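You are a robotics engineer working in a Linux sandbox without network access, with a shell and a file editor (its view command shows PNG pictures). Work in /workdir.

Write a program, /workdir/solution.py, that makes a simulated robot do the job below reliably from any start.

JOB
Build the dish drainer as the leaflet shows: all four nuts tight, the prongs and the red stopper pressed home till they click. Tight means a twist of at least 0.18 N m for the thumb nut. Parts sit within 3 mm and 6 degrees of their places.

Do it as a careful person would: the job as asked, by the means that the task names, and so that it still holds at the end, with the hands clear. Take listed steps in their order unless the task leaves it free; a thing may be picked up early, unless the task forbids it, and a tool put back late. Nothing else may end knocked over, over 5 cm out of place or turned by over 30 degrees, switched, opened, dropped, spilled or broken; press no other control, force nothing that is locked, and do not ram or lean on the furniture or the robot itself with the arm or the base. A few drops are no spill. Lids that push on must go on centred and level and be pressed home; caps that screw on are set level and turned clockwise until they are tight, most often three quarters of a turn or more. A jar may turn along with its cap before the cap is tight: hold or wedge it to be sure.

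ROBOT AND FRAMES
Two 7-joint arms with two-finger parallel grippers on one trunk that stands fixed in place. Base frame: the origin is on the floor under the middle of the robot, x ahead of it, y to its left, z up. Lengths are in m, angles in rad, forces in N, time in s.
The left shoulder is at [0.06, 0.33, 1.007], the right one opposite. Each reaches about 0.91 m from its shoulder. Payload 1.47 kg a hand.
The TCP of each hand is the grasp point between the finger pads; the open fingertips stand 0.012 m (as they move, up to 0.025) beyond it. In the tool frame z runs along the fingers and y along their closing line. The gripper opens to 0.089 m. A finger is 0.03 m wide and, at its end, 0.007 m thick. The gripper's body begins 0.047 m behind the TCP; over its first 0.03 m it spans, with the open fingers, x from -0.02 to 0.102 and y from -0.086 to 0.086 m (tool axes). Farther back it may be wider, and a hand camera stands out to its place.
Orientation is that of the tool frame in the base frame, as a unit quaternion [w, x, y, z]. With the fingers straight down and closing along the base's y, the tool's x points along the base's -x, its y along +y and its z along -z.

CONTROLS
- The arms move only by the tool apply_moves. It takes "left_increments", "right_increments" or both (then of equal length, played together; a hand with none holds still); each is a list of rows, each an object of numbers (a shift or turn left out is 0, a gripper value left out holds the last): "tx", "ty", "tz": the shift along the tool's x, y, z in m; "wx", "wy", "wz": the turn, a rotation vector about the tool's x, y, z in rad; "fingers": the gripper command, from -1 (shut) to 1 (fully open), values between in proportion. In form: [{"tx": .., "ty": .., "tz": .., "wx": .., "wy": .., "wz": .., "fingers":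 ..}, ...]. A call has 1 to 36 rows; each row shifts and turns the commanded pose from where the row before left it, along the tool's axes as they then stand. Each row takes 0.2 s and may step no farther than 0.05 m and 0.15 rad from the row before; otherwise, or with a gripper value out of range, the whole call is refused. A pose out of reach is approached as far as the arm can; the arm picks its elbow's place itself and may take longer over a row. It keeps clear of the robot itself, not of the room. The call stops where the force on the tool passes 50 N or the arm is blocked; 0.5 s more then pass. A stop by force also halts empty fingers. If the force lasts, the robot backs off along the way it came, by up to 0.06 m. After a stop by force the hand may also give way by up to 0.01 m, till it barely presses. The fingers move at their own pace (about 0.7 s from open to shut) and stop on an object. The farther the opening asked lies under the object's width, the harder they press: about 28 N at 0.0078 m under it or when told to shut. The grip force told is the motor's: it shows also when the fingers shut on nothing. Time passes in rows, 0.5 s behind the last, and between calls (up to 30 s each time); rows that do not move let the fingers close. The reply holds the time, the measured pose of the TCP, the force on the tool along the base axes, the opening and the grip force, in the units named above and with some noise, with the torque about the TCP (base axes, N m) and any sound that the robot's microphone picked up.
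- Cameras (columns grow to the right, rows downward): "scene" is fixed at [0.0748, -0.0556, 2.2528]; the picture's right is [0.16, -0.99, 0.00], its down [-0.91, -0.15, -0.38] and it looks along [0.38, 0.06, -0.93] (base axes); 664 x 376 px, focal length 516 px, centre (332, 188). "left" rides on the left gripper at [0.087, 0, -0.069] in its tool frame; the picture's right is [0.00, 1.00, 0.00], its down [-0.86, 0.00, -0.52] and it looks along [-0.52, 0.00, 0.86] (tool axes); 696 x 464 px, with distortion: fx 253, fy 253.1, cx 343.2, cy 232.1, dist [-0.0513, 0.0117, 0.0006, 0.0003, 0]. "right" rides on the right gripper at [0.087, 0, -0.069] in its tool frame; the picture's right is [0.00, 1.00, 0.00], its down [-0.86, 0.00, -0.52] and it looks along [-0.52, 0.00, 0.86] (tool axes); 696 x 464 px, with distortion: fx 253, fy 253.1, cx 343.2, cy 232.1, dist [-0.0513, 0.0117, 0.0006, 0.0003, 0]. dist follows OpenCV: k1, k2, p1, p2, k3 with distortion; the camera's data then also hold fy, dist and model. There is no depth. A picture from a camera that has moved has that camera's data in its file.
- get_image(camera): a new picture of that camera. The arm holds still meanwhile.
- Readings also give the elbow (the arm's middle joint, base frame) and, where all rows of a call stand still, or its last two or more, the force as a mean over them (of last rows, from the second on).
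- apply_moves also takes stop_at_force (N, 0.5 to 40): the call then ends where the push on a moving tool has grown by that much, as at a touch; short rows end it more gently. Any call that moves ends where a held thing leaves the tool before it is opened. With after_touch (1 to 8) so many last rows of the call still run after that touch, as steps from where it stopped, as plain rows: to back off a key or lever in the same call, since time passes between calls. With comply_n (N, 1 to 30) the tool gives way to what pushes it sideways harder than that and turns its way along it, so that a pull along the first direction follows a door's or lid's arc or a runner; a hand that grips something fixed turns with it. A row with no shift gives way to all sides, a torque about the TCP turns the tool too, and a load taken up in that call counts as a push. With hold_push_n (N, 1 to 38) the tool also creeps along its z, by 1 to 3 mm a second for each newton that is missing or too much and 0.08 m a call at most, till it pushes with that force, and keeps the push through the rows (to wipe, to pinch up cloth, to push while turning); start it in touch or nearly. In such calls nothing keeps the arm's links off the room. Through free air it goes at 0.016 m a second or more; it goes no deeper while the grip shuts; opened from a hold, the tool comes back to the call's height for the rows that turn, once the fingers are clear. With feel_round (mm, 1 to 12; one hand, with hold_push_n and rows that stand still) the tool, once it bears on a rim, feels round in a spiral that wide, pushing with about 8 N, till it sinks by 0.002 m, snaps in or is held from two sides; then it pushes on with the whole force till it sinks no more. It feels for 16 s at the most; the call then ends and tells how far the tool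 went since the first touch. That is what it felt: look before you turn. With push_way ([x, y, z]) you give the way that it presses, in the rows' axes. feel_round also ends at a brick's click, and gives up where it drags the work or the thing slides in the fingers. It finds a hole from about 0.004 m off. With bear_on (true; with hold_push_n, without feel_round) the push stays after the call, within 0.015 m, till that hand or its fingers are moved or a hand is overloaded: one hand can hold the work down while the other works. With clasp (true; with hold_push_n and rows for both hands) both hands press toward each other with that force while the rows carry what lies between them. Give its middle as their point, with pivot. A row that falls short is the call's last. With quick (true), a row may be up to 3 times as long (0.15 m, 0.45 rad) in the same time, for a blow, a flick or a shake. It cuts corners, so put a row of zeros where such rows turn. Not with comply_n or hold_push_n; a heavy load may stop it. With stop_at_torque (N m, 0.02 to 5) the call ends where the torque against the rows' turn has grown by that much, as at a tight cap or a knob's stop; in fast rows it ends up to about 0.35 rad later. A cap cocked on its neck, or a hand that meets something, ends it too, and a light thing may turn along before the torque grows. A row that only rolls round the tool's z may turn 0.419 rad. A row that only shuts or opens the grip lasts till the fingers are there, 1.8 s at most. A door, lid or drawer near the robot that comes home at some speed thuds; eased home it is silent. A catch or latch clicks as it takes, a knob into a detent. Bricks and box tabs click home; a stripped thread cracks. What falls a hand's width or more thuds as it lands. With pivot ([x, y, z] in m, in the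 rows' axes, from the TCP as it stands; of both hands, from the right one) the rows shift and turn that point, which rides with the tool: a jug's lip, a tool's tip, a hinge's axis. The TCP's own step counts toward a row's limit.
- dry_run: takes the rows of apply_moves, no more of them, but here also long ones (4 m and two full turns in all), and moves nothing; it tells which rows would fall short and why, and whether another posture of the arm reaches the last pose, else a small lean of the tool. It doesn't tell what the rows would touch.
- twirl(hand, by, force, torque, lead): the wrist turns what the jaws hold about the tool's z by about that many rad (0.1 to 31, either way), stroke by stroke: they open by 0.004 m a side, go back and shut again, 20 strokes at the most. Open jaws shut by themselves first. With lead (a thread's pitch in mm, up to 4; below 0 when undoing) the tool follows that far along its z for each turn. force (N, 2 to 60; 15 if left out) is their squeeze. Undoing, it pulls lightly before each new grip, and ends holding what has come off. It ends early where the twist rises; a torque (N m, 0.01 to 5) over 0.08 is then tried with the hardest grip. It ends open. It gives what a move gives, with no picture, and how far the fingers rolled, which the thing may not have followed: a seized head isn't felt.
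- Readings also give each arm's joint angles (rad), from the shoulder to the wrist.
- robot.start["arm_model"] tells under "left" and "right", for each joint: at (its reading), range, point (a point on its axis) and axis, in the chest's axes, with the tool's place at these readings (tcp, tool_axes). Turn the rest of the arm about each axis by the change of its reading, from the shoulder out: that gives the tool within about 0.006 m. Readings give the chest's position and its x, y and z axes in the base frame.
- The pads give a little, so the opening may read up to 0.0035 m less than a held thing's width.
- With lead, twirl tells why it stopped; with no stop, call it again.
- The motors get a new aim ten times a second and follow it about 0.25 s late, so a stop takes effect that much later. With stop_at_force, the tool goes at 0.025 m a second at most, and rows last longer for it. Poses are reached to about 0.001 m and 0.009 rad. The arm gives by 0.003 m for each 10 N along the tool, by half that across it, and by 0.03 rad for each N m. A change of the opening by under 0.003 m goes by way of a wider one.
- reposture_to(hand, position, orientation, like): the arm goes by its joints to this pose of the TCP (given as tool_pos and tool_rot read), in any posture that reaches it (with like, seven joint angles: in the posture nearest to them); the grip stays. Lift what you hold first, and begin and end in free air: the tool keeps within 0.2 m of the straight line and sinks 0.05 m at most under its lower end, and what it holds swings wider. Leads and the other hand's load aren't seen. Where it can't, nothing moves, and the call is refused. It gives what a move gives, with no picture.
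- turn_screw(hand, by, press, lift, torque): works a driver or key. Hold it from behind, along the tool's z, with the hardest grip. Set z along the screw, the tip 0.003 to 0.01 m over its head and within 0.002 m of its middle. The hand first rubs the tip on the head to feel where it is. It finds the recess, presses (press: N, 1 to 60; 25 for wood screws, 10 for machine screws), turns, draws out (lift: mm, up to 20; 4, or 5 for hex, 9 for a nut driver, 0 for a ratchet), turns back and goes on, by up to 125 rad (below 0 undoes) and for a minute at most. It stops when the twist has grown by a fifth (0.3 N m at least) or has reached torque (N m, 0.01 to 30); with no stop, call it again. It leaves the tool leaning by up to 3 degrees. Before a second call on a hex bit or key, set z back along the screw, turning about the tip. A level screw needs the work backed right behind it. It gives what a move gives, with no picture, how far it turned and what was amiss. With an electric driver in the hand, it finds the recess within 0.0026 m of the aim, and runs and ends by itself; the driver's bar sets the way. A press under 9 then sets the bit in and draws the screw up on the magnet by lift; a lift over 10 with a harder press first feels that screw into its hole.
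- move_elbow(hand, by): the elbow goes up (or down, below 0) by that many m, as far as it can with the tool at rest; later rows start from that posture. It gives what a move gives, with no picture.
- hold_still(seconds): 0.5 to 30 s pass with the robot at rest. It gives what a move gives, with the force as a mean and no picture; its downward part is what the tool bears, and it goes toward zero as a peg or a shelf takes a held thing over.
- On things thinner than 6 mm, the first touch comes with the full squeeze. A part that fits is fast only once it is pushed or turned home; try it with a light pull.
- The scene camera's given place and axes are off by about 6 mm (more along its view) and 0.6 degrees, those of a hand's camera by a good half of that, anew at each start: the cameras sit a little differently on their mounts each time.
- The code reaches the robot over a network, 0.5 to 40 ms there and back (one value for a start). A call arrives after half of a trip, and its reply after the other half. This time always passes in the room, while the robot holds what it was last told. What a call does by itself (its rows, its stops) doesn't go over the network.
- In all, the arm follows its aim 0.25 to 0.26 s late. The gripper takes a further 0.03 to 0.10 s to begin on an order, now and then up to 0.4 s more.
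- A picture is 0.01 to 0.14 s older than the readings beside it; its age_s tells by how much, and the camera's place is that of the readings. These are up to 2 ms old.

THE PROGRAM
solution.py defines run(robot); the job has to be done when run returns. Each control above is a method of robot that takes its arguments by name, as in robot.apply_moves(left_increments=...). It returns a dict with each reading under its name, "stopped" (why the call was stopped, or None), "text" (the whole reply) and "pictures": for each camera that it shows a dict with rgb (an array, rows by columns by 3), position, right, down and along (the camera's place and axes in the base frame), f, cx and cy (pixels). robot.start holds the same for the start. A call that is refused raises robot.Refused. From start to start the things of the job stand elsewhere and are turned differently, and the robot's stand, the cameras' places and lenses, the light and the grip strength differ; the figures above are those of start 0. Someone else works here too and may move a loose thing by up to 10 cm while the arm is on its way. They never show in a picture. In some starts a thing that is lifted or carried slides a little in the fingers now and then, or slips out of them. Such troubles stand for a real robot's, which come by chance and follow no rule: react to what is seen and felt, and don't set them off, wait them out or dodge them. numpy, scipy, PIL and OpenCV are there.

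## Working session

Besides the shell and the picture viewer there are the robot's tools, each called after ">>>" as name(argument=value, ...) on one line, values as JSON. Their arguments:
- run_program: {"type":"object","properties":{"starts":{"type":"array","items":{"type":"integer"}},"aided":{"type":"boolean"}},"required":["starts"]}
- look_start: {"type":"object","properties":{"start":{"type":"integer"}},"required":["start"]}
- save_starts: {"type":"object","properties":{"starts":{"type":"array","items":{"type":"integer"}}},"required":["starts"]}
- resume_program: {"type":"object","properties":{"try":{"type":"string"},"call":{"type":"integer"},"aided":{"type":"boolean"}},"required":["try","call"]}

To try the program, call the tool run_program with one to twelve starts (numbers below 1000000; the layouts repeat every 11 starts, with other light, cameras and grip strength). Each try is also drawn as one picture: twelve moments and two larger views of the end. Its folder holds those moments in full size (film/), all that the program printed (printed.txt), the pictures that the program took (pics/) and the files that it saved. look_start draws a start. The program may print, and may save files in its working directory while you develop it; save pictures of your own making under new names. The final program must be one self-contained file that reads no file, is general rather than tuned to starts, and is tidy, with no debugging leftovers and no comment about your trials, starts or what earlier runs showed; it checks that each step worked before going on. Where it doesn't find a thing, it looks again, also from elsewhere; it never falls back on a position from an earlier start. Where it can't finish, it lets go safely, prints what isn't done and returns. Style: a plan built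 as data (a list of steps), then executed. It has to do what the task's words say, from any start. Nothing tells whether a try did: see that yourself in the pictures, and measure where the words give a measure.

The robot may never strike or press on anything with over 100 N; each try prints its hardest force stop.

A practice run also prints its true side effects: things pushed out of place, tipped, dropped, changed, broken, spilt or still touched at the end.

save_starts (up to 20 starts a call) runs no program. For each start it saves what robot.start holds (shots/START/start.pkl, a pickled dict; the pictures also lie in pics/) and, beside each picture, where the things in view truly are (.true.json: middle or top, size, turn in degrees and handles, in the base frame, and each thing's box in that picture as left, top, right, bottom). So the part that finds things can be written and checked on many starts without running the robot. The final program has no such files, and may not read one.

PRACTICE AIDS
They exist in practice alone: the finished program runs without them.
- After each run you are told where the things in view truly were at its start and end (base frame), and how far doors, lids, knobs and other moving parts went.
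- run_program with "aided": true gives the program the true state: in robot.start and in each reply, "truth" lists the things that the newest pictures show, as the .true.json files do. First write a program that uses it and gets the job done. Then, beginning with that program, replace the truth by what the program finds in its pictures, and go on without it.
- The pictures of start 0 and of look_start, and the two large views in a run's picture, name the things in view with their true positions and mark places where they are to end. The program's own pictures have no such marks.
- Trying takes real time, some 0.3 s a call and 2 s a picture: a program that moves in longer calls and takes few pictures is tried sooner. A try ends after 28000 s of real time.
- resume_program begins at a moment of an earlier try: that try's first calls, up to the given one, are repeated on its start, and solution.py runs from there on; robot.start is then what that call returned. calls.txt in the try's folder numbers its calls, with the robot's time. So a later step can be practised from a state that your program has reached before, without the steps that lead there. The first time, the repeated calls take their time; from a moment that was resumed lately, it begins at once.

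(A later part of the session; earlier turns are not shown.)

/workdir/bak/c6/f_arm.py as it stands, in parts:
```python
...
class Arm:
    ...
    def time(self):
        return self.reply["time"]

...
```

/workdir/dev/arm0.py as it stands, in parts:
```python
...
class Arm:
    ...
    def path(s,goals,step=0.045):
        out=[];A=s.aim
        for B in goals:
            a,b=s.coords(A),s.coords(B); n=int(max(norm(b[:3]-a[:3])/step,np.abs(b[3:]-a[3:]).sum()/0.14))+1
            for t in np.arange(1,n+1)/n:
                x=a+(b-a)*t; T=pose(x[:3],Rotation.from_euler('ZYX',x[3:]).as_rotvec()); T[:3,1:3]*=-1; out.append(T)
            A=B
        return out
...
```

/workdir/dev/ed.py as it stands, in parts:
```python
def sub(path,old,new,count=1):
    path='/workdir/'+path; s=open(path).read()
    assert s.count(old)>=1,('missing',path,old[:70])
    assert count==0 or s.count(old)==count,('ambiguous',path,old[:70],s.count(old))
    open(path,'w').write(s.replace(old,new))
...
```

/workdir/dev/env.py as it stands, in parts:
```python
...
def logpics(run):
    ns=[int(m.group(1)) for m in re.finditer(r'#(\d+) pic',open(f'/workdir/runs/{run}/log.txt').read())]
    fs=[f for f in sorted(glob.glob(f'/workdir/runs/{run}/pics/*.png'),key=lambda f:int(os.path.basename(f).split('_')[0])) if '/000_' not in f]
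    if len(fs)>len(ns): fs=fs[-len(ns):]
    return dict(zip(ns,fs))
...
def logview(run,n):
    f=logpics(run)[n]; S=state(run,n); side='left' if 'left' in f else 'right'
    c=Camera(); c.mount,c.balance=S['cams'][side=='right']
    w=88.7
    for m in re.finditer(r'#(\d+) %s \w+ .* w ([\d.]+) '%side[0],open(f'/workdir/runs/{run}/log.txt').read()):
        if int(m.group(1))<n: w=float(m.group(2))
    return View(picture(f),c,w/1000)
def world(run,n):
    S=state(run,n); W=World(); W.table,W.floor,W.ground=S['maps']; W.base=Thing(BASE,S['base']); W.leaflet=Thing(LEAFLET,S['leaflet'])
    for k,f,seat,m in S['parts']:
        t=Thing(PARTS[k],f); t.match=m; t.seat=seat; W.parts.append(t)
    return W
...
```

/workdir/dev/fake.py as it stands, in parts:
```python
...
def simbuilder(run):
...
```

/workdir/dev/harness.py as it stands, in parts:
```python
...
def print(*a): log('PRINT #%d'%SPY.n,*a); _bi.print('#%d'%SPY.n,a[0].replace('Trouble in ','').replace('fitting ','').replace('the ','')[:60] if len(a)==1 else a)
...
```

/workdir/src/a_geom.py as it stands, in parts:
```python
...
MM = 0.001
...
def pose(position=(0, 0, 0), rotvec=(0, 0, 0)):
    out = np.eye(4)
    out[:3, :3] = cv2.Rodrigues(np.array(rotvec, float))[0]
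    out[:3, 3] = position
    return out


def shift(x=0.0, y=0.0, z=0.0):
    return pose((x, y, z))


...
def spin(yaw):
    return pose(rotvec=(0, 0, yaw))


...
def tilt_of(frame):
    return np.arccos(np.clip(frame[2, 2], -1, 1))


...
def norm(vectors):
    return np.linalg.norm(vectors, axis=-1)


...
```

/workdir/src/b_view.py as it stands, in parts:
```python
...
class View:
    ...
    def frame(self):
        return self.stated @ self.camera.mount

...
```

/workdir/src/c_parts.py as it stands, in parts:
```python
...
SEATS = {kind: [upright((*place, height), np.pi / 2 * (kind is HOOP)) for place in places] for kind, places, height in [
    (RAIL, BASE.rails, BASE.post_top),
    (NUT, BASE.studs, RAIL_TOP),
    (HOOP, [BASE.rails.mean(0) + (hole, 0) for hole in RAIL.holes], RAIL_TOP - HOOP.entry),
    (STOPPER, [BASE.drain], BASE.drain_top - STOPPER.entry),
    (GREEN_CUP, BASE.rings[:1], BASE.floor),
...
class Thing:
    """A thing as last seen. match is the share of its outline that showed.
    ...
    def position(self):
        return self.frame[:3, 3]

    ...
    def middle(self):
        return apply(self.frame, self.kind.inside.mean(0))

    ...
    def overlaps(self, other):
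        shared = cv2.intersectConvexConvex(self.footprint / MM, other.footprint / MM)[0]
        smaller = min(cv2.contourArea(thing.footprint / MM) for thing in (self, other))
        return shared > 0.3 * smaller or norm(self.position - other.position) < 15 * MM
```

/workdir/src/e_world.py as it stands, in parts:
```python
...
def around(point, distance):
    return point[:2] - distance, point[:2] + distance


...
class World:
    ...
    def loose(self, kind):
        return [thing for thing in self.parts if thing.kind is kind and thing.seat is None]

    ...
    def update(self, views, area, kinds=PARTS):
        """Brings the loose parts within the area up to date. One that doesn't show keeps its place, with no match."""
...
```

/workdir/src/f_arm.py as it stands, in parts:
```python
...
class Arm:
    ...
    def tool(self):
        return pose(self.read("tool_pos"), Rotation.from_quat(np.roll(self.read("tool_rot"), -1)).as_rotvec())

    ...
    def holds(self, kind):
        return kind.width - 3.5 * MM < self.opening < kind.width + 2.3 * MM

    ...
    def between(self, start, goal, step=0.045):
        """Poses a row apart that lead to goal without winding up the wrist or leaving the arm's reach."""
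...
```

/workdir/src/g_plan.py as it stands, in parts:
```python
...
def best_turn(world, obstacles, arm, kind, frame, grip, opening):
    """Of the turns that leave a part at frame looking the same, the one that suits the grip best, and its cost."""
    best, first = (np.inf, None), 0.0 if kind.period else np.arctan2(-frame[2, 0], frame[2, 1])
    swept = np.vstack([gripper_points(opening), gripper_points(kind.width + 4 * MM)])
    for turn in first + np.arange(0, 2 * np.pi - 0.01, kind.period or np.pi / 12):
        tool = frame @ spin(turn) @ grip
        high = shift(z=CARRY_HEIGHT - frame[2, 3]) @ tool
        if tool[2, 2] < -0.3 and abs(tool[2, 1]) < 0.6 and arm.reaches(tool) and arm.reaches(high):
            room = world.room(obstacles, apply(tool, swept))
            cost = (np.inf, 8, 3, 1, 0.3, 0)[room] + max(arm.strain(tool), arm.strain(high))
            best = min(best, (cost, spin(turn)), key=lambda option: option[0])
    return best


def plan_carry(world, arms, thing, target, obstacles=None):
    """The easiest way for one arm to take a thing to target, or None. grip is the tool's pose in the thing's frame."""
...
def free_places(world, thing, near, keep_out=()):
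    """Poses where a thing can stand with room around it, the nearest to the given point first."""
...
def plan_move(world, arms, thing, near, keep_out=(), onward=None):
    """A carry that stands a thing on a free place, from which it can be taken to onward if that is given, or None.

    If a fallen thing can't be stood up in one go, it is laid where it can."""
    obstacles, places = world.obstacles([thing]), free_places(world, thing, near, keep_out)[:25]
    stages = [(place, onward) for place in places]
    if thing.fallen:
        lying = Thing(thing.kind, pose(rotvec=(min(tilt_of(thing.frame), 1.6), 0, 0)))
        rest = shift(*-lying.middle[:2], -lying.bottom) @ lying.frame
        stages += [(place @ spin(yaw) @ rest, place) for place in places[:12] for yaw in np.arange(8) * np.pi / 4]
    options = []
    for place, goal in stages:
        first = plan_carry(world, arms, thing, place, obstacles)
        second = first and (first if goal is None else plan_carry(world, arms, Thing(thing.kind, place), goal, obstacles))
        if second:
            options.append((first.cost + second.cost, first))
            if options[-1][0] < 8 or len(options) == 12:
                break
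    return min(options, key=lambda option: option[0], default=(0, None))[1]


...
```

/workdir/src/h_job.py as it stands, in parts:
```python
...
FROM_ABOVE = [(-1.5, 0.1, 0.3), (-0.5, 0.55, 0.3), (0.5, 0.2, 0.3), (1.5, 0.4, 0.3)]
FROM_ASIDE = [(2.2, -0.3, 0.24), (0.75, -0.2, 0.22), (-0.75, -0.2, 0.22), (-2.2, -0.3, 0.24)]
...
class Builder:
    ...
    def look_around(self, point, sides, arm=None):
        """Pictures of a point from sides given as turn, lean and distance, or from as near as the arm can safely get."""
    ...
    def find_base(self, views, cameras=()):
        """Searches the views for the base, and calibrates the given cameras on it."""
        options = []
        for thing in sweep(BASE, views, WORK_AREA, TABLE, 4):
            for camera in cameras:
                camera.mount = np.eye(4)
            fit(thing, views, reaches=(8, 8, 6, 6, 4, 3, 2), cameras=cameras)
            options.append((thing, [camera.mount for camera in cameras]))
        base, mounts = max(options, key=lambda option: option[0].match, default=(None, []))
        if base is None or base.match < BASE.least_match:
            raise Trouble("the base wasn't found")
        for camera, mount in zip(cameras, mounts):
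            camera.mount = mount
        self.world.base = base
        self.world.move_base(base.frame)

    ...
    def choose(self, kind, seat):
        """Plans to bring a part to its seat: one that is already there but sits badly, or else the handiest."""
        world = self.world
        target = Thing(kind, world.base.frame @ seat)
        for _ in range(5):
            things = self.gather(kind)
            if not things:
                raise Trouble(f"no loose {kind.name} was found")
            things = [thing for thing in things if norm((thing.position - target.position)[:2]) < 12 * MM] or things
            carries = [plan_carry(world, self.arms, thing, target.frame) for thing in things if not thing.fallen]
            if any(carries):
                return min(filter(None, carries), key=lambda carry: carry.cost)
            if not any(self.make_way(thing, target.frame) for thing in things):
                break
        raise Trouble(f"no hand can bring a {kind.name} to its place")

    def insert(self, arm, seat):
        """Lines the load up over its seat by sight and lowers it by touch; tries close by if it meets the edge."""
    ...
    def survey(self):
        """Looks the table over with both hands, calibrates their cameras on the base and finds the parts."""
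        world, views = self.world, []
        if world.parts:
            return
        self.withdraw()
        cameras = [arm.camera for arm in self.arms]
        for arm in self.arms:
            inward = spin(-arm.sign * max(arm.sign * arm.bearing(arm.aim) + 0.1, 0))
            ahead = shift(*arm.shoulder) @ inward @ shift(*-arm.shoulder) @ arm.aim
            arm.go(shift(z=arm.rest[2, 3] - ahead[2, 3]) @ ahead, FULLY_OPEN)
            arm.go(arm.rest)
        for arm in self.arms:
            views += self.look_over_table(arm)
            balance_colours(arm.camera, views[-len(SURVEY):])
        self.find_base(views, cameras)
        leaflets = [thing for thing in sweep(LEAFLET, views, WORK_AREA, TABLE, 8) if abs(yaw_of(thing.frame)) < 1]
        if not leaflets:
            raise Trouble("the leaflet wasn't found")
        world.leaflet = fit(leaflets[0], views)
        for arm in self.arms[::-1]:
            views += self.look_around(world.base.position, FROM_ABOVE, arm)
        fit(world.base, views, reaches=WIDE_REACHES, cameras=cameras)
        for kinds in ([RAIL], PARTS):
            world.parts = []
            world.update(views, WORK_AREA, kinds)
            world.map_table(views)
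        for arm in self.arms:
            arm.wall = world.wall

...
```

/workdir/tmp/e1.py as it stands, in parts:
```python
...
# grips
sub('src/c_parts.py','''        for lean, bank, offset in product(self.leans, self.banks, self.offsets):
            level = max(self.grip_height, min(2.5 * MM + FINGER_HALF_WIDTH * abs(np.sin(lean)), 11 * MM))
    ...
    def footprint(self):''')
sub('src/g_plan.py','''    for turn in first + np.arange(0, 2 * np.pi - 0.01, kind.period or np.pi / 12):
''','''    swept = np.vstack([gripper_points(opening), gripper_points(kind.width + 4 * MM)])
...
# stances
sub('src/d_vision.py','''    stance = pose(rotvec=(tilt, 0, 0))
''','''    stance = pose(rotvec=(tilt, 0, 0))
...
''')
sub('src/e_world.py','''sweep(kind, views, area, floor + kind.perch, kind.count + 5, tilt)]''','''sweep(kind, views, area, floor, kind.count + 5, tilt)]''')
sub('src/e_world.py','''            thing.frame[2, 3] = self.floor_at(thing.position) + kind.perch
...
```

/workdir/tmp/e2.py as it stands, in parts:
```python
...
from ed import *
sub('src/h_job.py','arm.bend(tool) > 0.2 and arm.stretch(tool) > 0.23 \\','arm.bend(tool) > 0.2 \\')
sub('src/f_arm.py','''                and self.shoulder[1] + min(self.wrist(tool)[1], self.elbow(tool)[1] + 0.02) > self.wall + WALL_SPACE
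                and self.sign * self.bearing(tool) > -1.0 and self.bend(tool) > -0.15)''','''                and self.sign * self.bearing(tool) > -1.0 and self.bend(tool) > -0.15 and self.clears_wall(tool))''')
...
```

View /workdir/tmp/m.png

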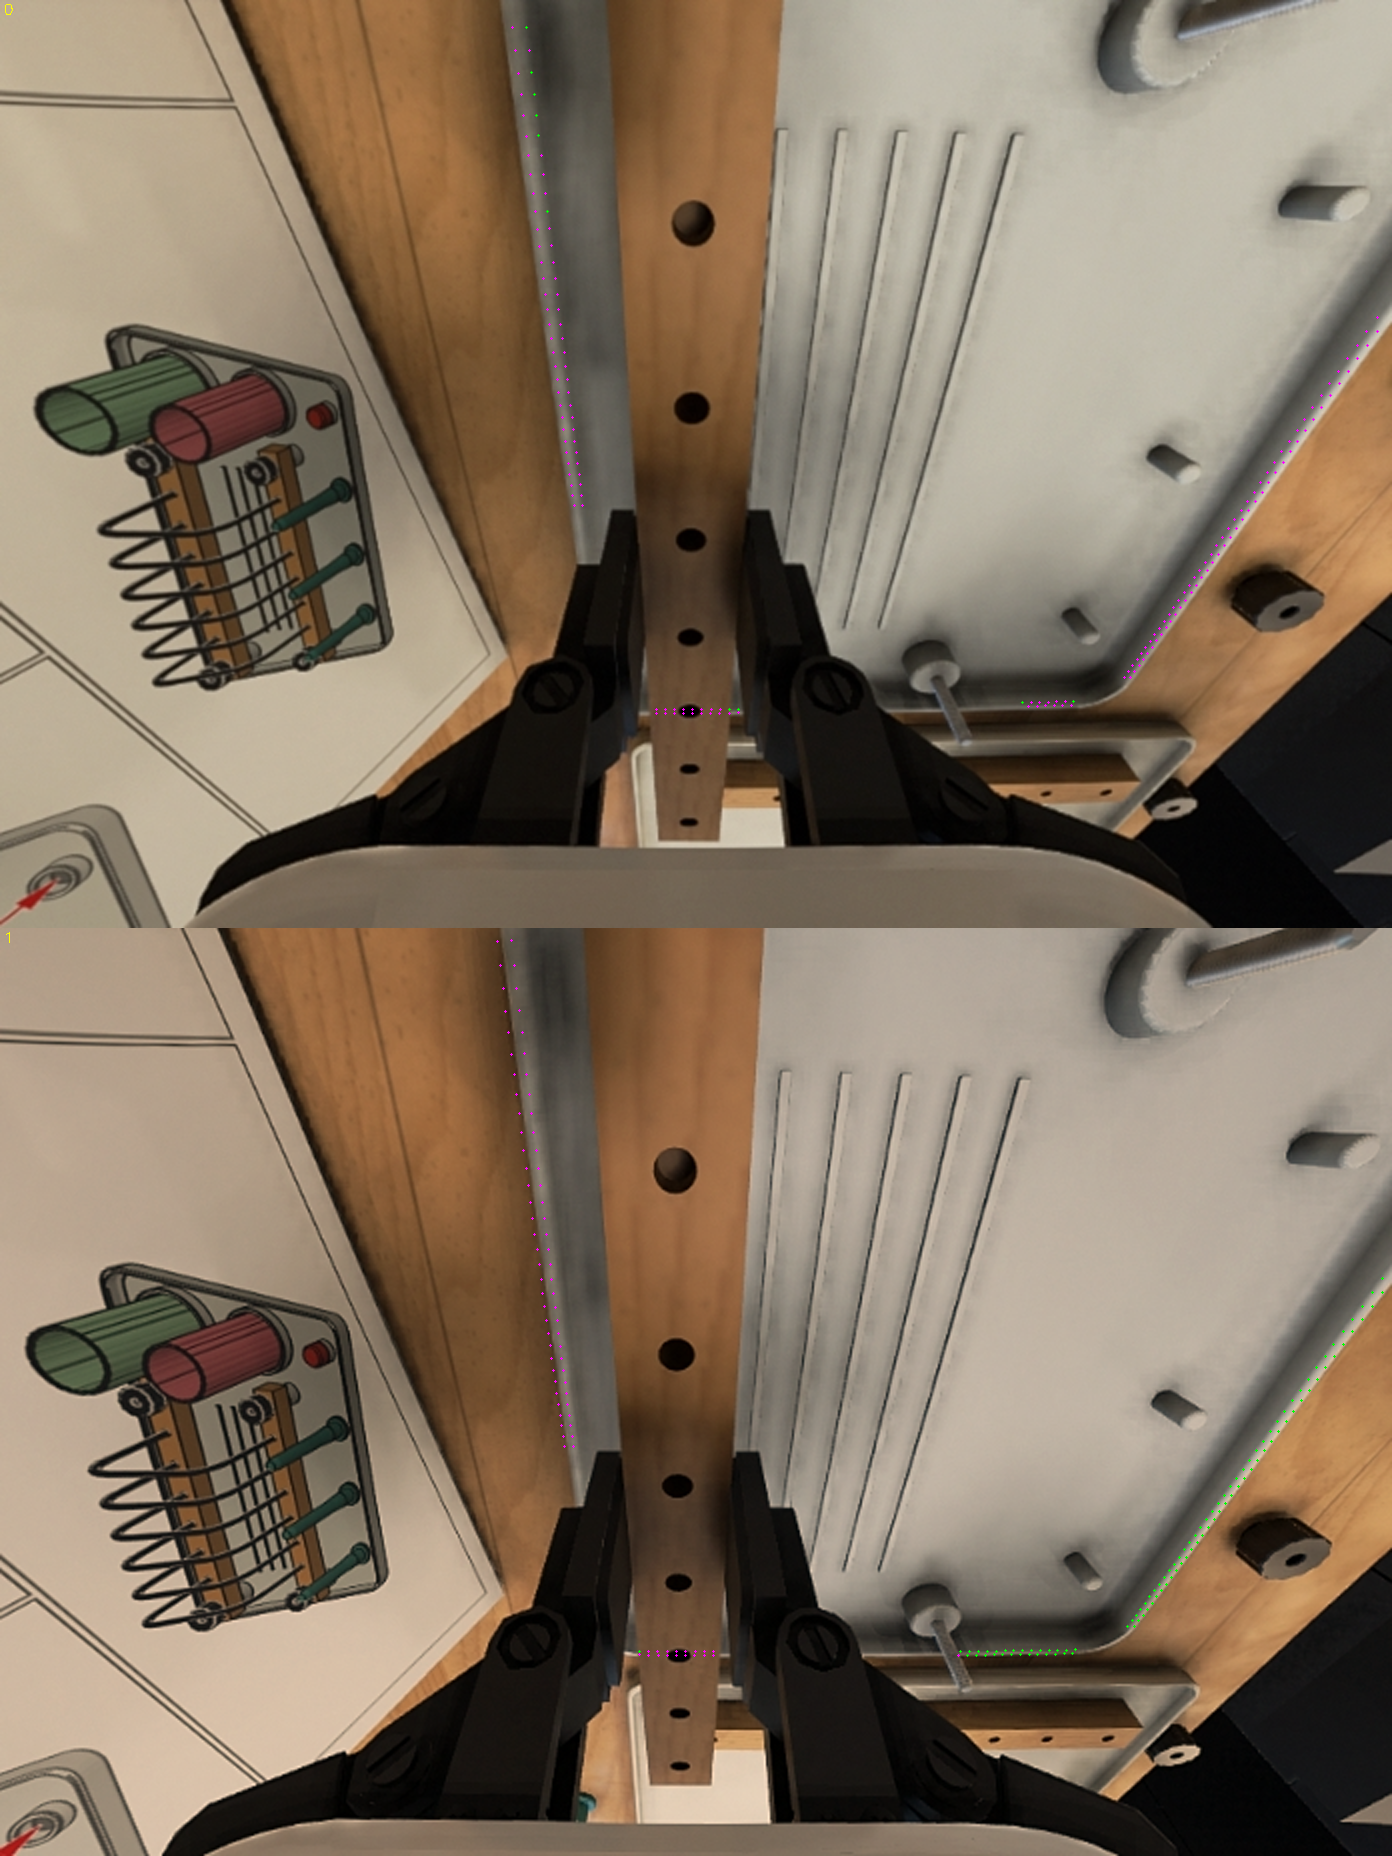

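```bash
cd /workdir; python - <<'E'
import sys,re; sys.path.insert(0,'dev')
from ed import *
c='src/c_parts.py'; d='src/d_vision.py'; e='src/e_world.py'; g='src/g_plan.py'; f='src/f_arm.py'; j='src/h_job.py'
sub(j,'self.look_around(world.base.position, FROM_ABOVE, arm)','self.look_around(world.base.position, FROM_ABOVE + FROM_ASIDE, arm)')
sub(f,'return kind.width - 3.5 * MM < self.opening','return (kind.height if kind is RAIL else kind.width) - 3.5 * MM < self.opening')
sub(g,'abs(tool[2, 1]) < 0.6 and','abs(tool[2, 1]) < (0.75 if kind is RAIL else 0.6) and')
between(g,'''    If a fallen thing can't be stood up''','    options = []\n    for place, goal','''    If a fallen thing can't be stood up in one go, it is laid where it can; a rail is left to tip onto its foot."""
    kind, obstacles, places = thing.kind, world.obstacles([thing]), free_places(world, thing, near, keep_out)[:25]
    stages = [(place, onward) for place in places]
    if thing.fallen:
        lying = Thing(kind, pose(rotvec=(min(tilt_of(thing.frame), 0.76 if kind is RAIL else 1.6), 0, 0)))
        rest = shift(*-lying.middle[:2], -lying.bottom) @ lying.frame
        stages += [(place @ spin(yaw) @ rest, None if kind is RAIL else place)
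                   for place in places[:12] for yaw in np.arange(0, 6, kind.period or np.pi / 4)]
''')
sub(g,'Thing(thing.kind, place), goal','Thing(kind, place), goal')
sub(j,'''            things = [thing for thing in things if norm((thing.position - target.position)[:2]) < 12 * MM] or things
''','''            things = [thing for thing in things if thing.overlaps(target)] \\
                or [thing for thing in things if thing.overlaps(world.base)] or things
''')
sub(j,'one that is already there but sits badly, or else the handiest','one that already lies there or on the base, or else the handiest')
E
cd dev; python - <<'E'
from fake import *
run='014_start132'; R,B=simbuilder('018_start176'); W=B.world=world(run,56)
vs=[logview(run,n) for n in logpics(run) if 56<=n<=70]
W.parts.remove(min(W.loose(RAIL),key=lambda p:-p.position[1])); W.update(vs,around(np.array([.56,.3]),.3)); B.gather=W.loose
for t in W.loose(RAIL): print(t.middle,tilt_of(t.frame))
t=W.loose(RAIL)[1]; t0=time.time()
print(plan_carry(W,B.arms,W.loose(RAIL)[0],W.base.frame@SEATS[RAIL][0]) is not None)
c=plan_move(W,B.arms,t,(t.position+(0.45,0,0))/2,onward=W.base.frame@SEATS[RAIL][0]); print(time.time()-t0,c and (c.cost,c.target,c.target@c.grip))
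W.parts.remove(W.loose(RAIL)[0])
c=plan_move(W,B.arms,t,(t.position+(0.45,0,0))/2,onward=W.base.frame@SEATS[RAIL][0]); print(time.time()-t0,c and (c.cost,c.target,c.target@c.grip))
E
python t20.py 019_start195:297:325:rail::670,89 019_start195:475:503:rail::670,89 018_start176:95:122:rail:595,305:585,135 018_start187:114:140:rail:595,305:700,50; cat x2.py mkresume.py
```

```text
[0.59 0.25 0.76] 0.0
[0.6  0.28 0.76] 1.5797287606534918
False
0.8968520164489746 (np.float64(3.509430070468329), array([[ 1.  ,  0.  ,  0.  ,  0.59],
       [-0.  ,  0.72, -0.69,  0.31],
       [ 0.  ,  0.69,  0.72,  0.76],
       [ 0.  ,  0.  ,  0.  ,  1.  ]]), array([[ 1.  , -0.  , -0.  ,  0.59],
       [-0.  , -0.69, -0.72,  0.33],
       [ 0.  ,  0.72, -0.69,  0.78],
       [ 0.  ,  0.  ,  0.  ,  1.  ]]))
1.2983388900756836 (np.float64(0.3828675219964293), array([[ 1.  ,  0.  ,  0.  ,  0.59],
       [-0.  ,  0.72, -0.69,  0.27],
       [ 0.  ,  0.69,  0.72,  0.76],
       [ 0.  ,  0.  ,  0.  ,  1.  ]]), array([[ 0.99, -0.  ,  0.15,  0.59],
       [ 0.11, -0.69, -0.72,  0.29],
       [ 0.1 ,  0.72, -0.68,  0.78],
       [ 0.  ,  0.  ,  0.  ,  1.  ]]))
019_start195:297:325:rail::670,89 8 views 8s 18 parts
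    rail [671.67  91.16 796.7 ] T5 yaw -89 m0.63 
019_start195:475:503:rail::670,89 8 views 7s 18 parts
    rail [648.93  92.46 770.78] T3 yaw 78 m0.56 
    rail [675.74 116.63 789.35] T13 yaw -89 m0.67 
018_start176:95:122:rail:595,305:585,135 8 views 5s 18 parts
    nut [453.02 161.33 749.2 ] T0 yaw 0 m0.65 
    nut [516.38 109.72 749.2 ] T0 yaw 0 m0.57 
    nut [586.32 124.02 749.2 ] T0 yaw 0 m0.74 
    rail [577.83 159.04 756.  ] T0 yaw 15 m0.95 
018_start187:114:140:rail:595,305:700,50 8 views 0s 18 parts
    rail [ 583.56 -111.33  776.  ] T0 yaw -176 m0.00 SEATED

def _run(robot):
    B,plan=restore(robot); W=B.world; W.base.match=1; arm=B.arms[1]
    rnd=np.random.default_rng(1)
    v=arm.look(); B.check_base(v); mount=Thing(SOCKETS,W.base.frame); fit(mount,[v],reaches=(3,2,2))
    seat=mount.frame@SEATS[HOOP][2]
    if seat[:3,0]@arm.tool[:3,0]<0: seat=seat@spin(np.pi)
    bank0=np.sign((inverse(seat)@arm.tool)[1,2])*0.3
    def G(bank,dy=0,yaw=0,dz=0): return seat@shift(0,dy,HOOP.top+dz)@spin(yaw)@pose(rotvec=(bank,0,0))@tool_pose((0,0,0),0)@shift(z=HOOP.grip_depth-fingertip(HOOP.width))
    log('START',difference(G(bank0),arm.tool)*1000)
    def truth():
        return sorted([(round((apply(inverse(seat),t['centre'])*1000)[1],1),t['tilt'],t['yaw']) for t in SPY.truth if 'hoop' in t['name'] and norm(apply(inverse(W.base.frame),t['centre'])[:2])<0.16])
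    def off():
        p=inverse(seat)@arm.tool@shift(z=fingertip(HOOP.width)-HOOP.grip_depth)
        return 'dy %.1f dz %.1f yaw %.3f Tz %.2f Fz %.1f'%(p[1,3]*1000,(p[2,3]-HOOP.top)*1000,yaw_of(p),arm.read('wrist_torque')[2],arm.read('force')[2])
    def turn(angles,**k):
        c=shift(*(arm.aim@shift(z=fingertip(HOOP.width)-HOOP.grip_depth))[:3,3])
        return arm.follow([c@spin(a)@inverse(c)@arm.aim for a in angles],**k)
    V={'a':(bank0,0,0,0),'b':(bank0,8,0,0.07),'g':(bank0,0,0,0.012),'c':(0,0,0,0),'d':(0,8,0,0.07),'e':(0,8,0,0),'f':(0,0,1.5,0),'h':(0,0,1.5,0.012)}
    fails=Counter(); tries=Counter(); arm.grip(0.009); n=0
    for rnd_no in range(30):
        for name,(bank,w,press,back) in V.items():
            if fails[name]>=2+tries[name]//8 and fails[name]>min(fails[k] for k in V): continue
            if n>=64: break
            n+=1
            dy=0 if rnd_no<5 else rnd.choice([-1,0,1])*MM
            s=rnd.choice([-1,1])
            arm.follow(arm.between(arm.aim,G(bank))+[G(bank)],0.008)
            arm.follow([G(bank,s*k*MM) for k in (4,8,9,4)]+[G(bank,dy,0,2.5*MM)])
            arm.settle(G(bank,dy),[0])
            if not w: arm.grip(0)
            if press: arm.follow([shift(z=-press*MM)@arm.aim])
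            if w: turn(np.r_[0.04,0.08+0.008*np.arange(14)],stop_at_torque=0.1)
            else: turn(np.arange(1,13)*0.005,stop_at_torque=0.16)
            o1=off()
            if back: turn(-np.linspace(0,back,2+int(back/0.015))[1:])
            o2=off()
            arm.send([fingers_row(0.02 if not bank else 0.017)]+[{}]*5,arm.aim)
            t=truth(); me=min(t,key=lambda x:abs(x[0])); bad=me[1]>2
            tries[name]+=1; fails[name]+=bad
            log('TRIAL',name,'s',s,o1,'|',o2 if back else '','->',t,'BAD' if bad else 'ok')
    print(str({k:(fails[k],tries[k]) for k in V}).replace(' ','').replace("'",''))
    arm.follow(arm.between(arm.aim,G(0))+[G(0)],0.008)
    for s in (0,1,-1):
        if s:
            y=min(truth(),key=lambda x:abs(x[0]))[0]*2.1*MM
            arm.go(G(0,y,0,0.03),opening=0.018); arm.descend(G(0,y)); arm.follow([G(0,y),G(0,0),G(0,s*4*MM),G(0,s*9*MM)],0.008)
        arm.grip(0.016); arm.go(shift(z=0.03)@arm.aim)
        for bank in (0,bank0): arm.go(G(bank,0,0,0.033)); arm.look(); log('VIEW',s,bank,truth())
import sys,glob,pickle,base64,zlib
run,call=sys.argv[1],int(sys.argv[2])
fs=sorted(glob.glob(f'/workdir/runs/{run}/s[0-9]*.pkl'))
S=pickle.load(open([f for f in fs if int(f[-8:-4])<=call][-1],'rb'))
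if S['maps'] is None: S['maps']=[pickle.load(open(f,'rb')) for f in fs[:2]][0]['maps']
print('\n_STATE=%r\n_FIRST=%d'%(base64.b64encode(zlib.compress(pickle.dumps(S))).decode(),call))
print('''
def restore(robot):
    import base64,zlib
    S=_pk.loads(zlib.decompress(base64.b64decode(_STATE))); robot.n=_FIRST
    B=Builder(robot); W=B.world
    W.table,W.floor,W.ground=S['maps']; W.base=Thing(BASE,S['base']); W.leaflet=Thing(LEAFLET,S['leaflet'])
    plan=assembly_plan(); seats=[s.arguments[-1] for s in plan if s.arguments]
    for k,f,seat,m in S['parts']:
        t=Thing(PARTS[k],f); t.match=m; t.seat=None if seat is None else min(seats,key=lambda s:norm(s[:3,3]-seat[:3,3])); W.parts.append(t)
    for a,(m,b) in zip(B.arms,S['cams']):
        a.camera.mount,a.camera.balance=m,b
        if a.side==S['busy']: B.busy=a
    return B,plan
''')
```

```bash
cd /workdir; ls; ls bak; ls runs | tail -30; wc -l src/*.py; cat build.sh
```

```text
__pycache__
bak
build.sh
dev
pics
runs
shots
solution.py
src
start0
tmp
c5
c6
c7
c8
src_1631
src_1731
017_start159
017_start160
017_start161
017_start162
017_start163
017_start164
017_start165
018_start176
018_start177
018_start178
018_start179
018_start180
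018_start181
018_start182
018_start183
018_start184
018_start185
018_start186
018_start187
019_start188
019_start189
019_start190
019_start191
019_start192
019_start193
019_start194
019_start195
019_start196
019_start197
019_start198
  119 src/a_geom.py
  148 src/b_view.py
  336 src/c_parts.py
  197 src/d_vision.py
  192 src/e_world.py
  200 src/f_arm.py
  174 src/g_plan.py
  526 src/h_job.py
 1892 total
#!/bin/bash
# build.sh [dev files...] : concatenates the sources (and dev extras) into solution.py
cd /workdir; cat src/*.py "$@" > solution.py; python -m py_compile solution.py && wc -l solution.py
```

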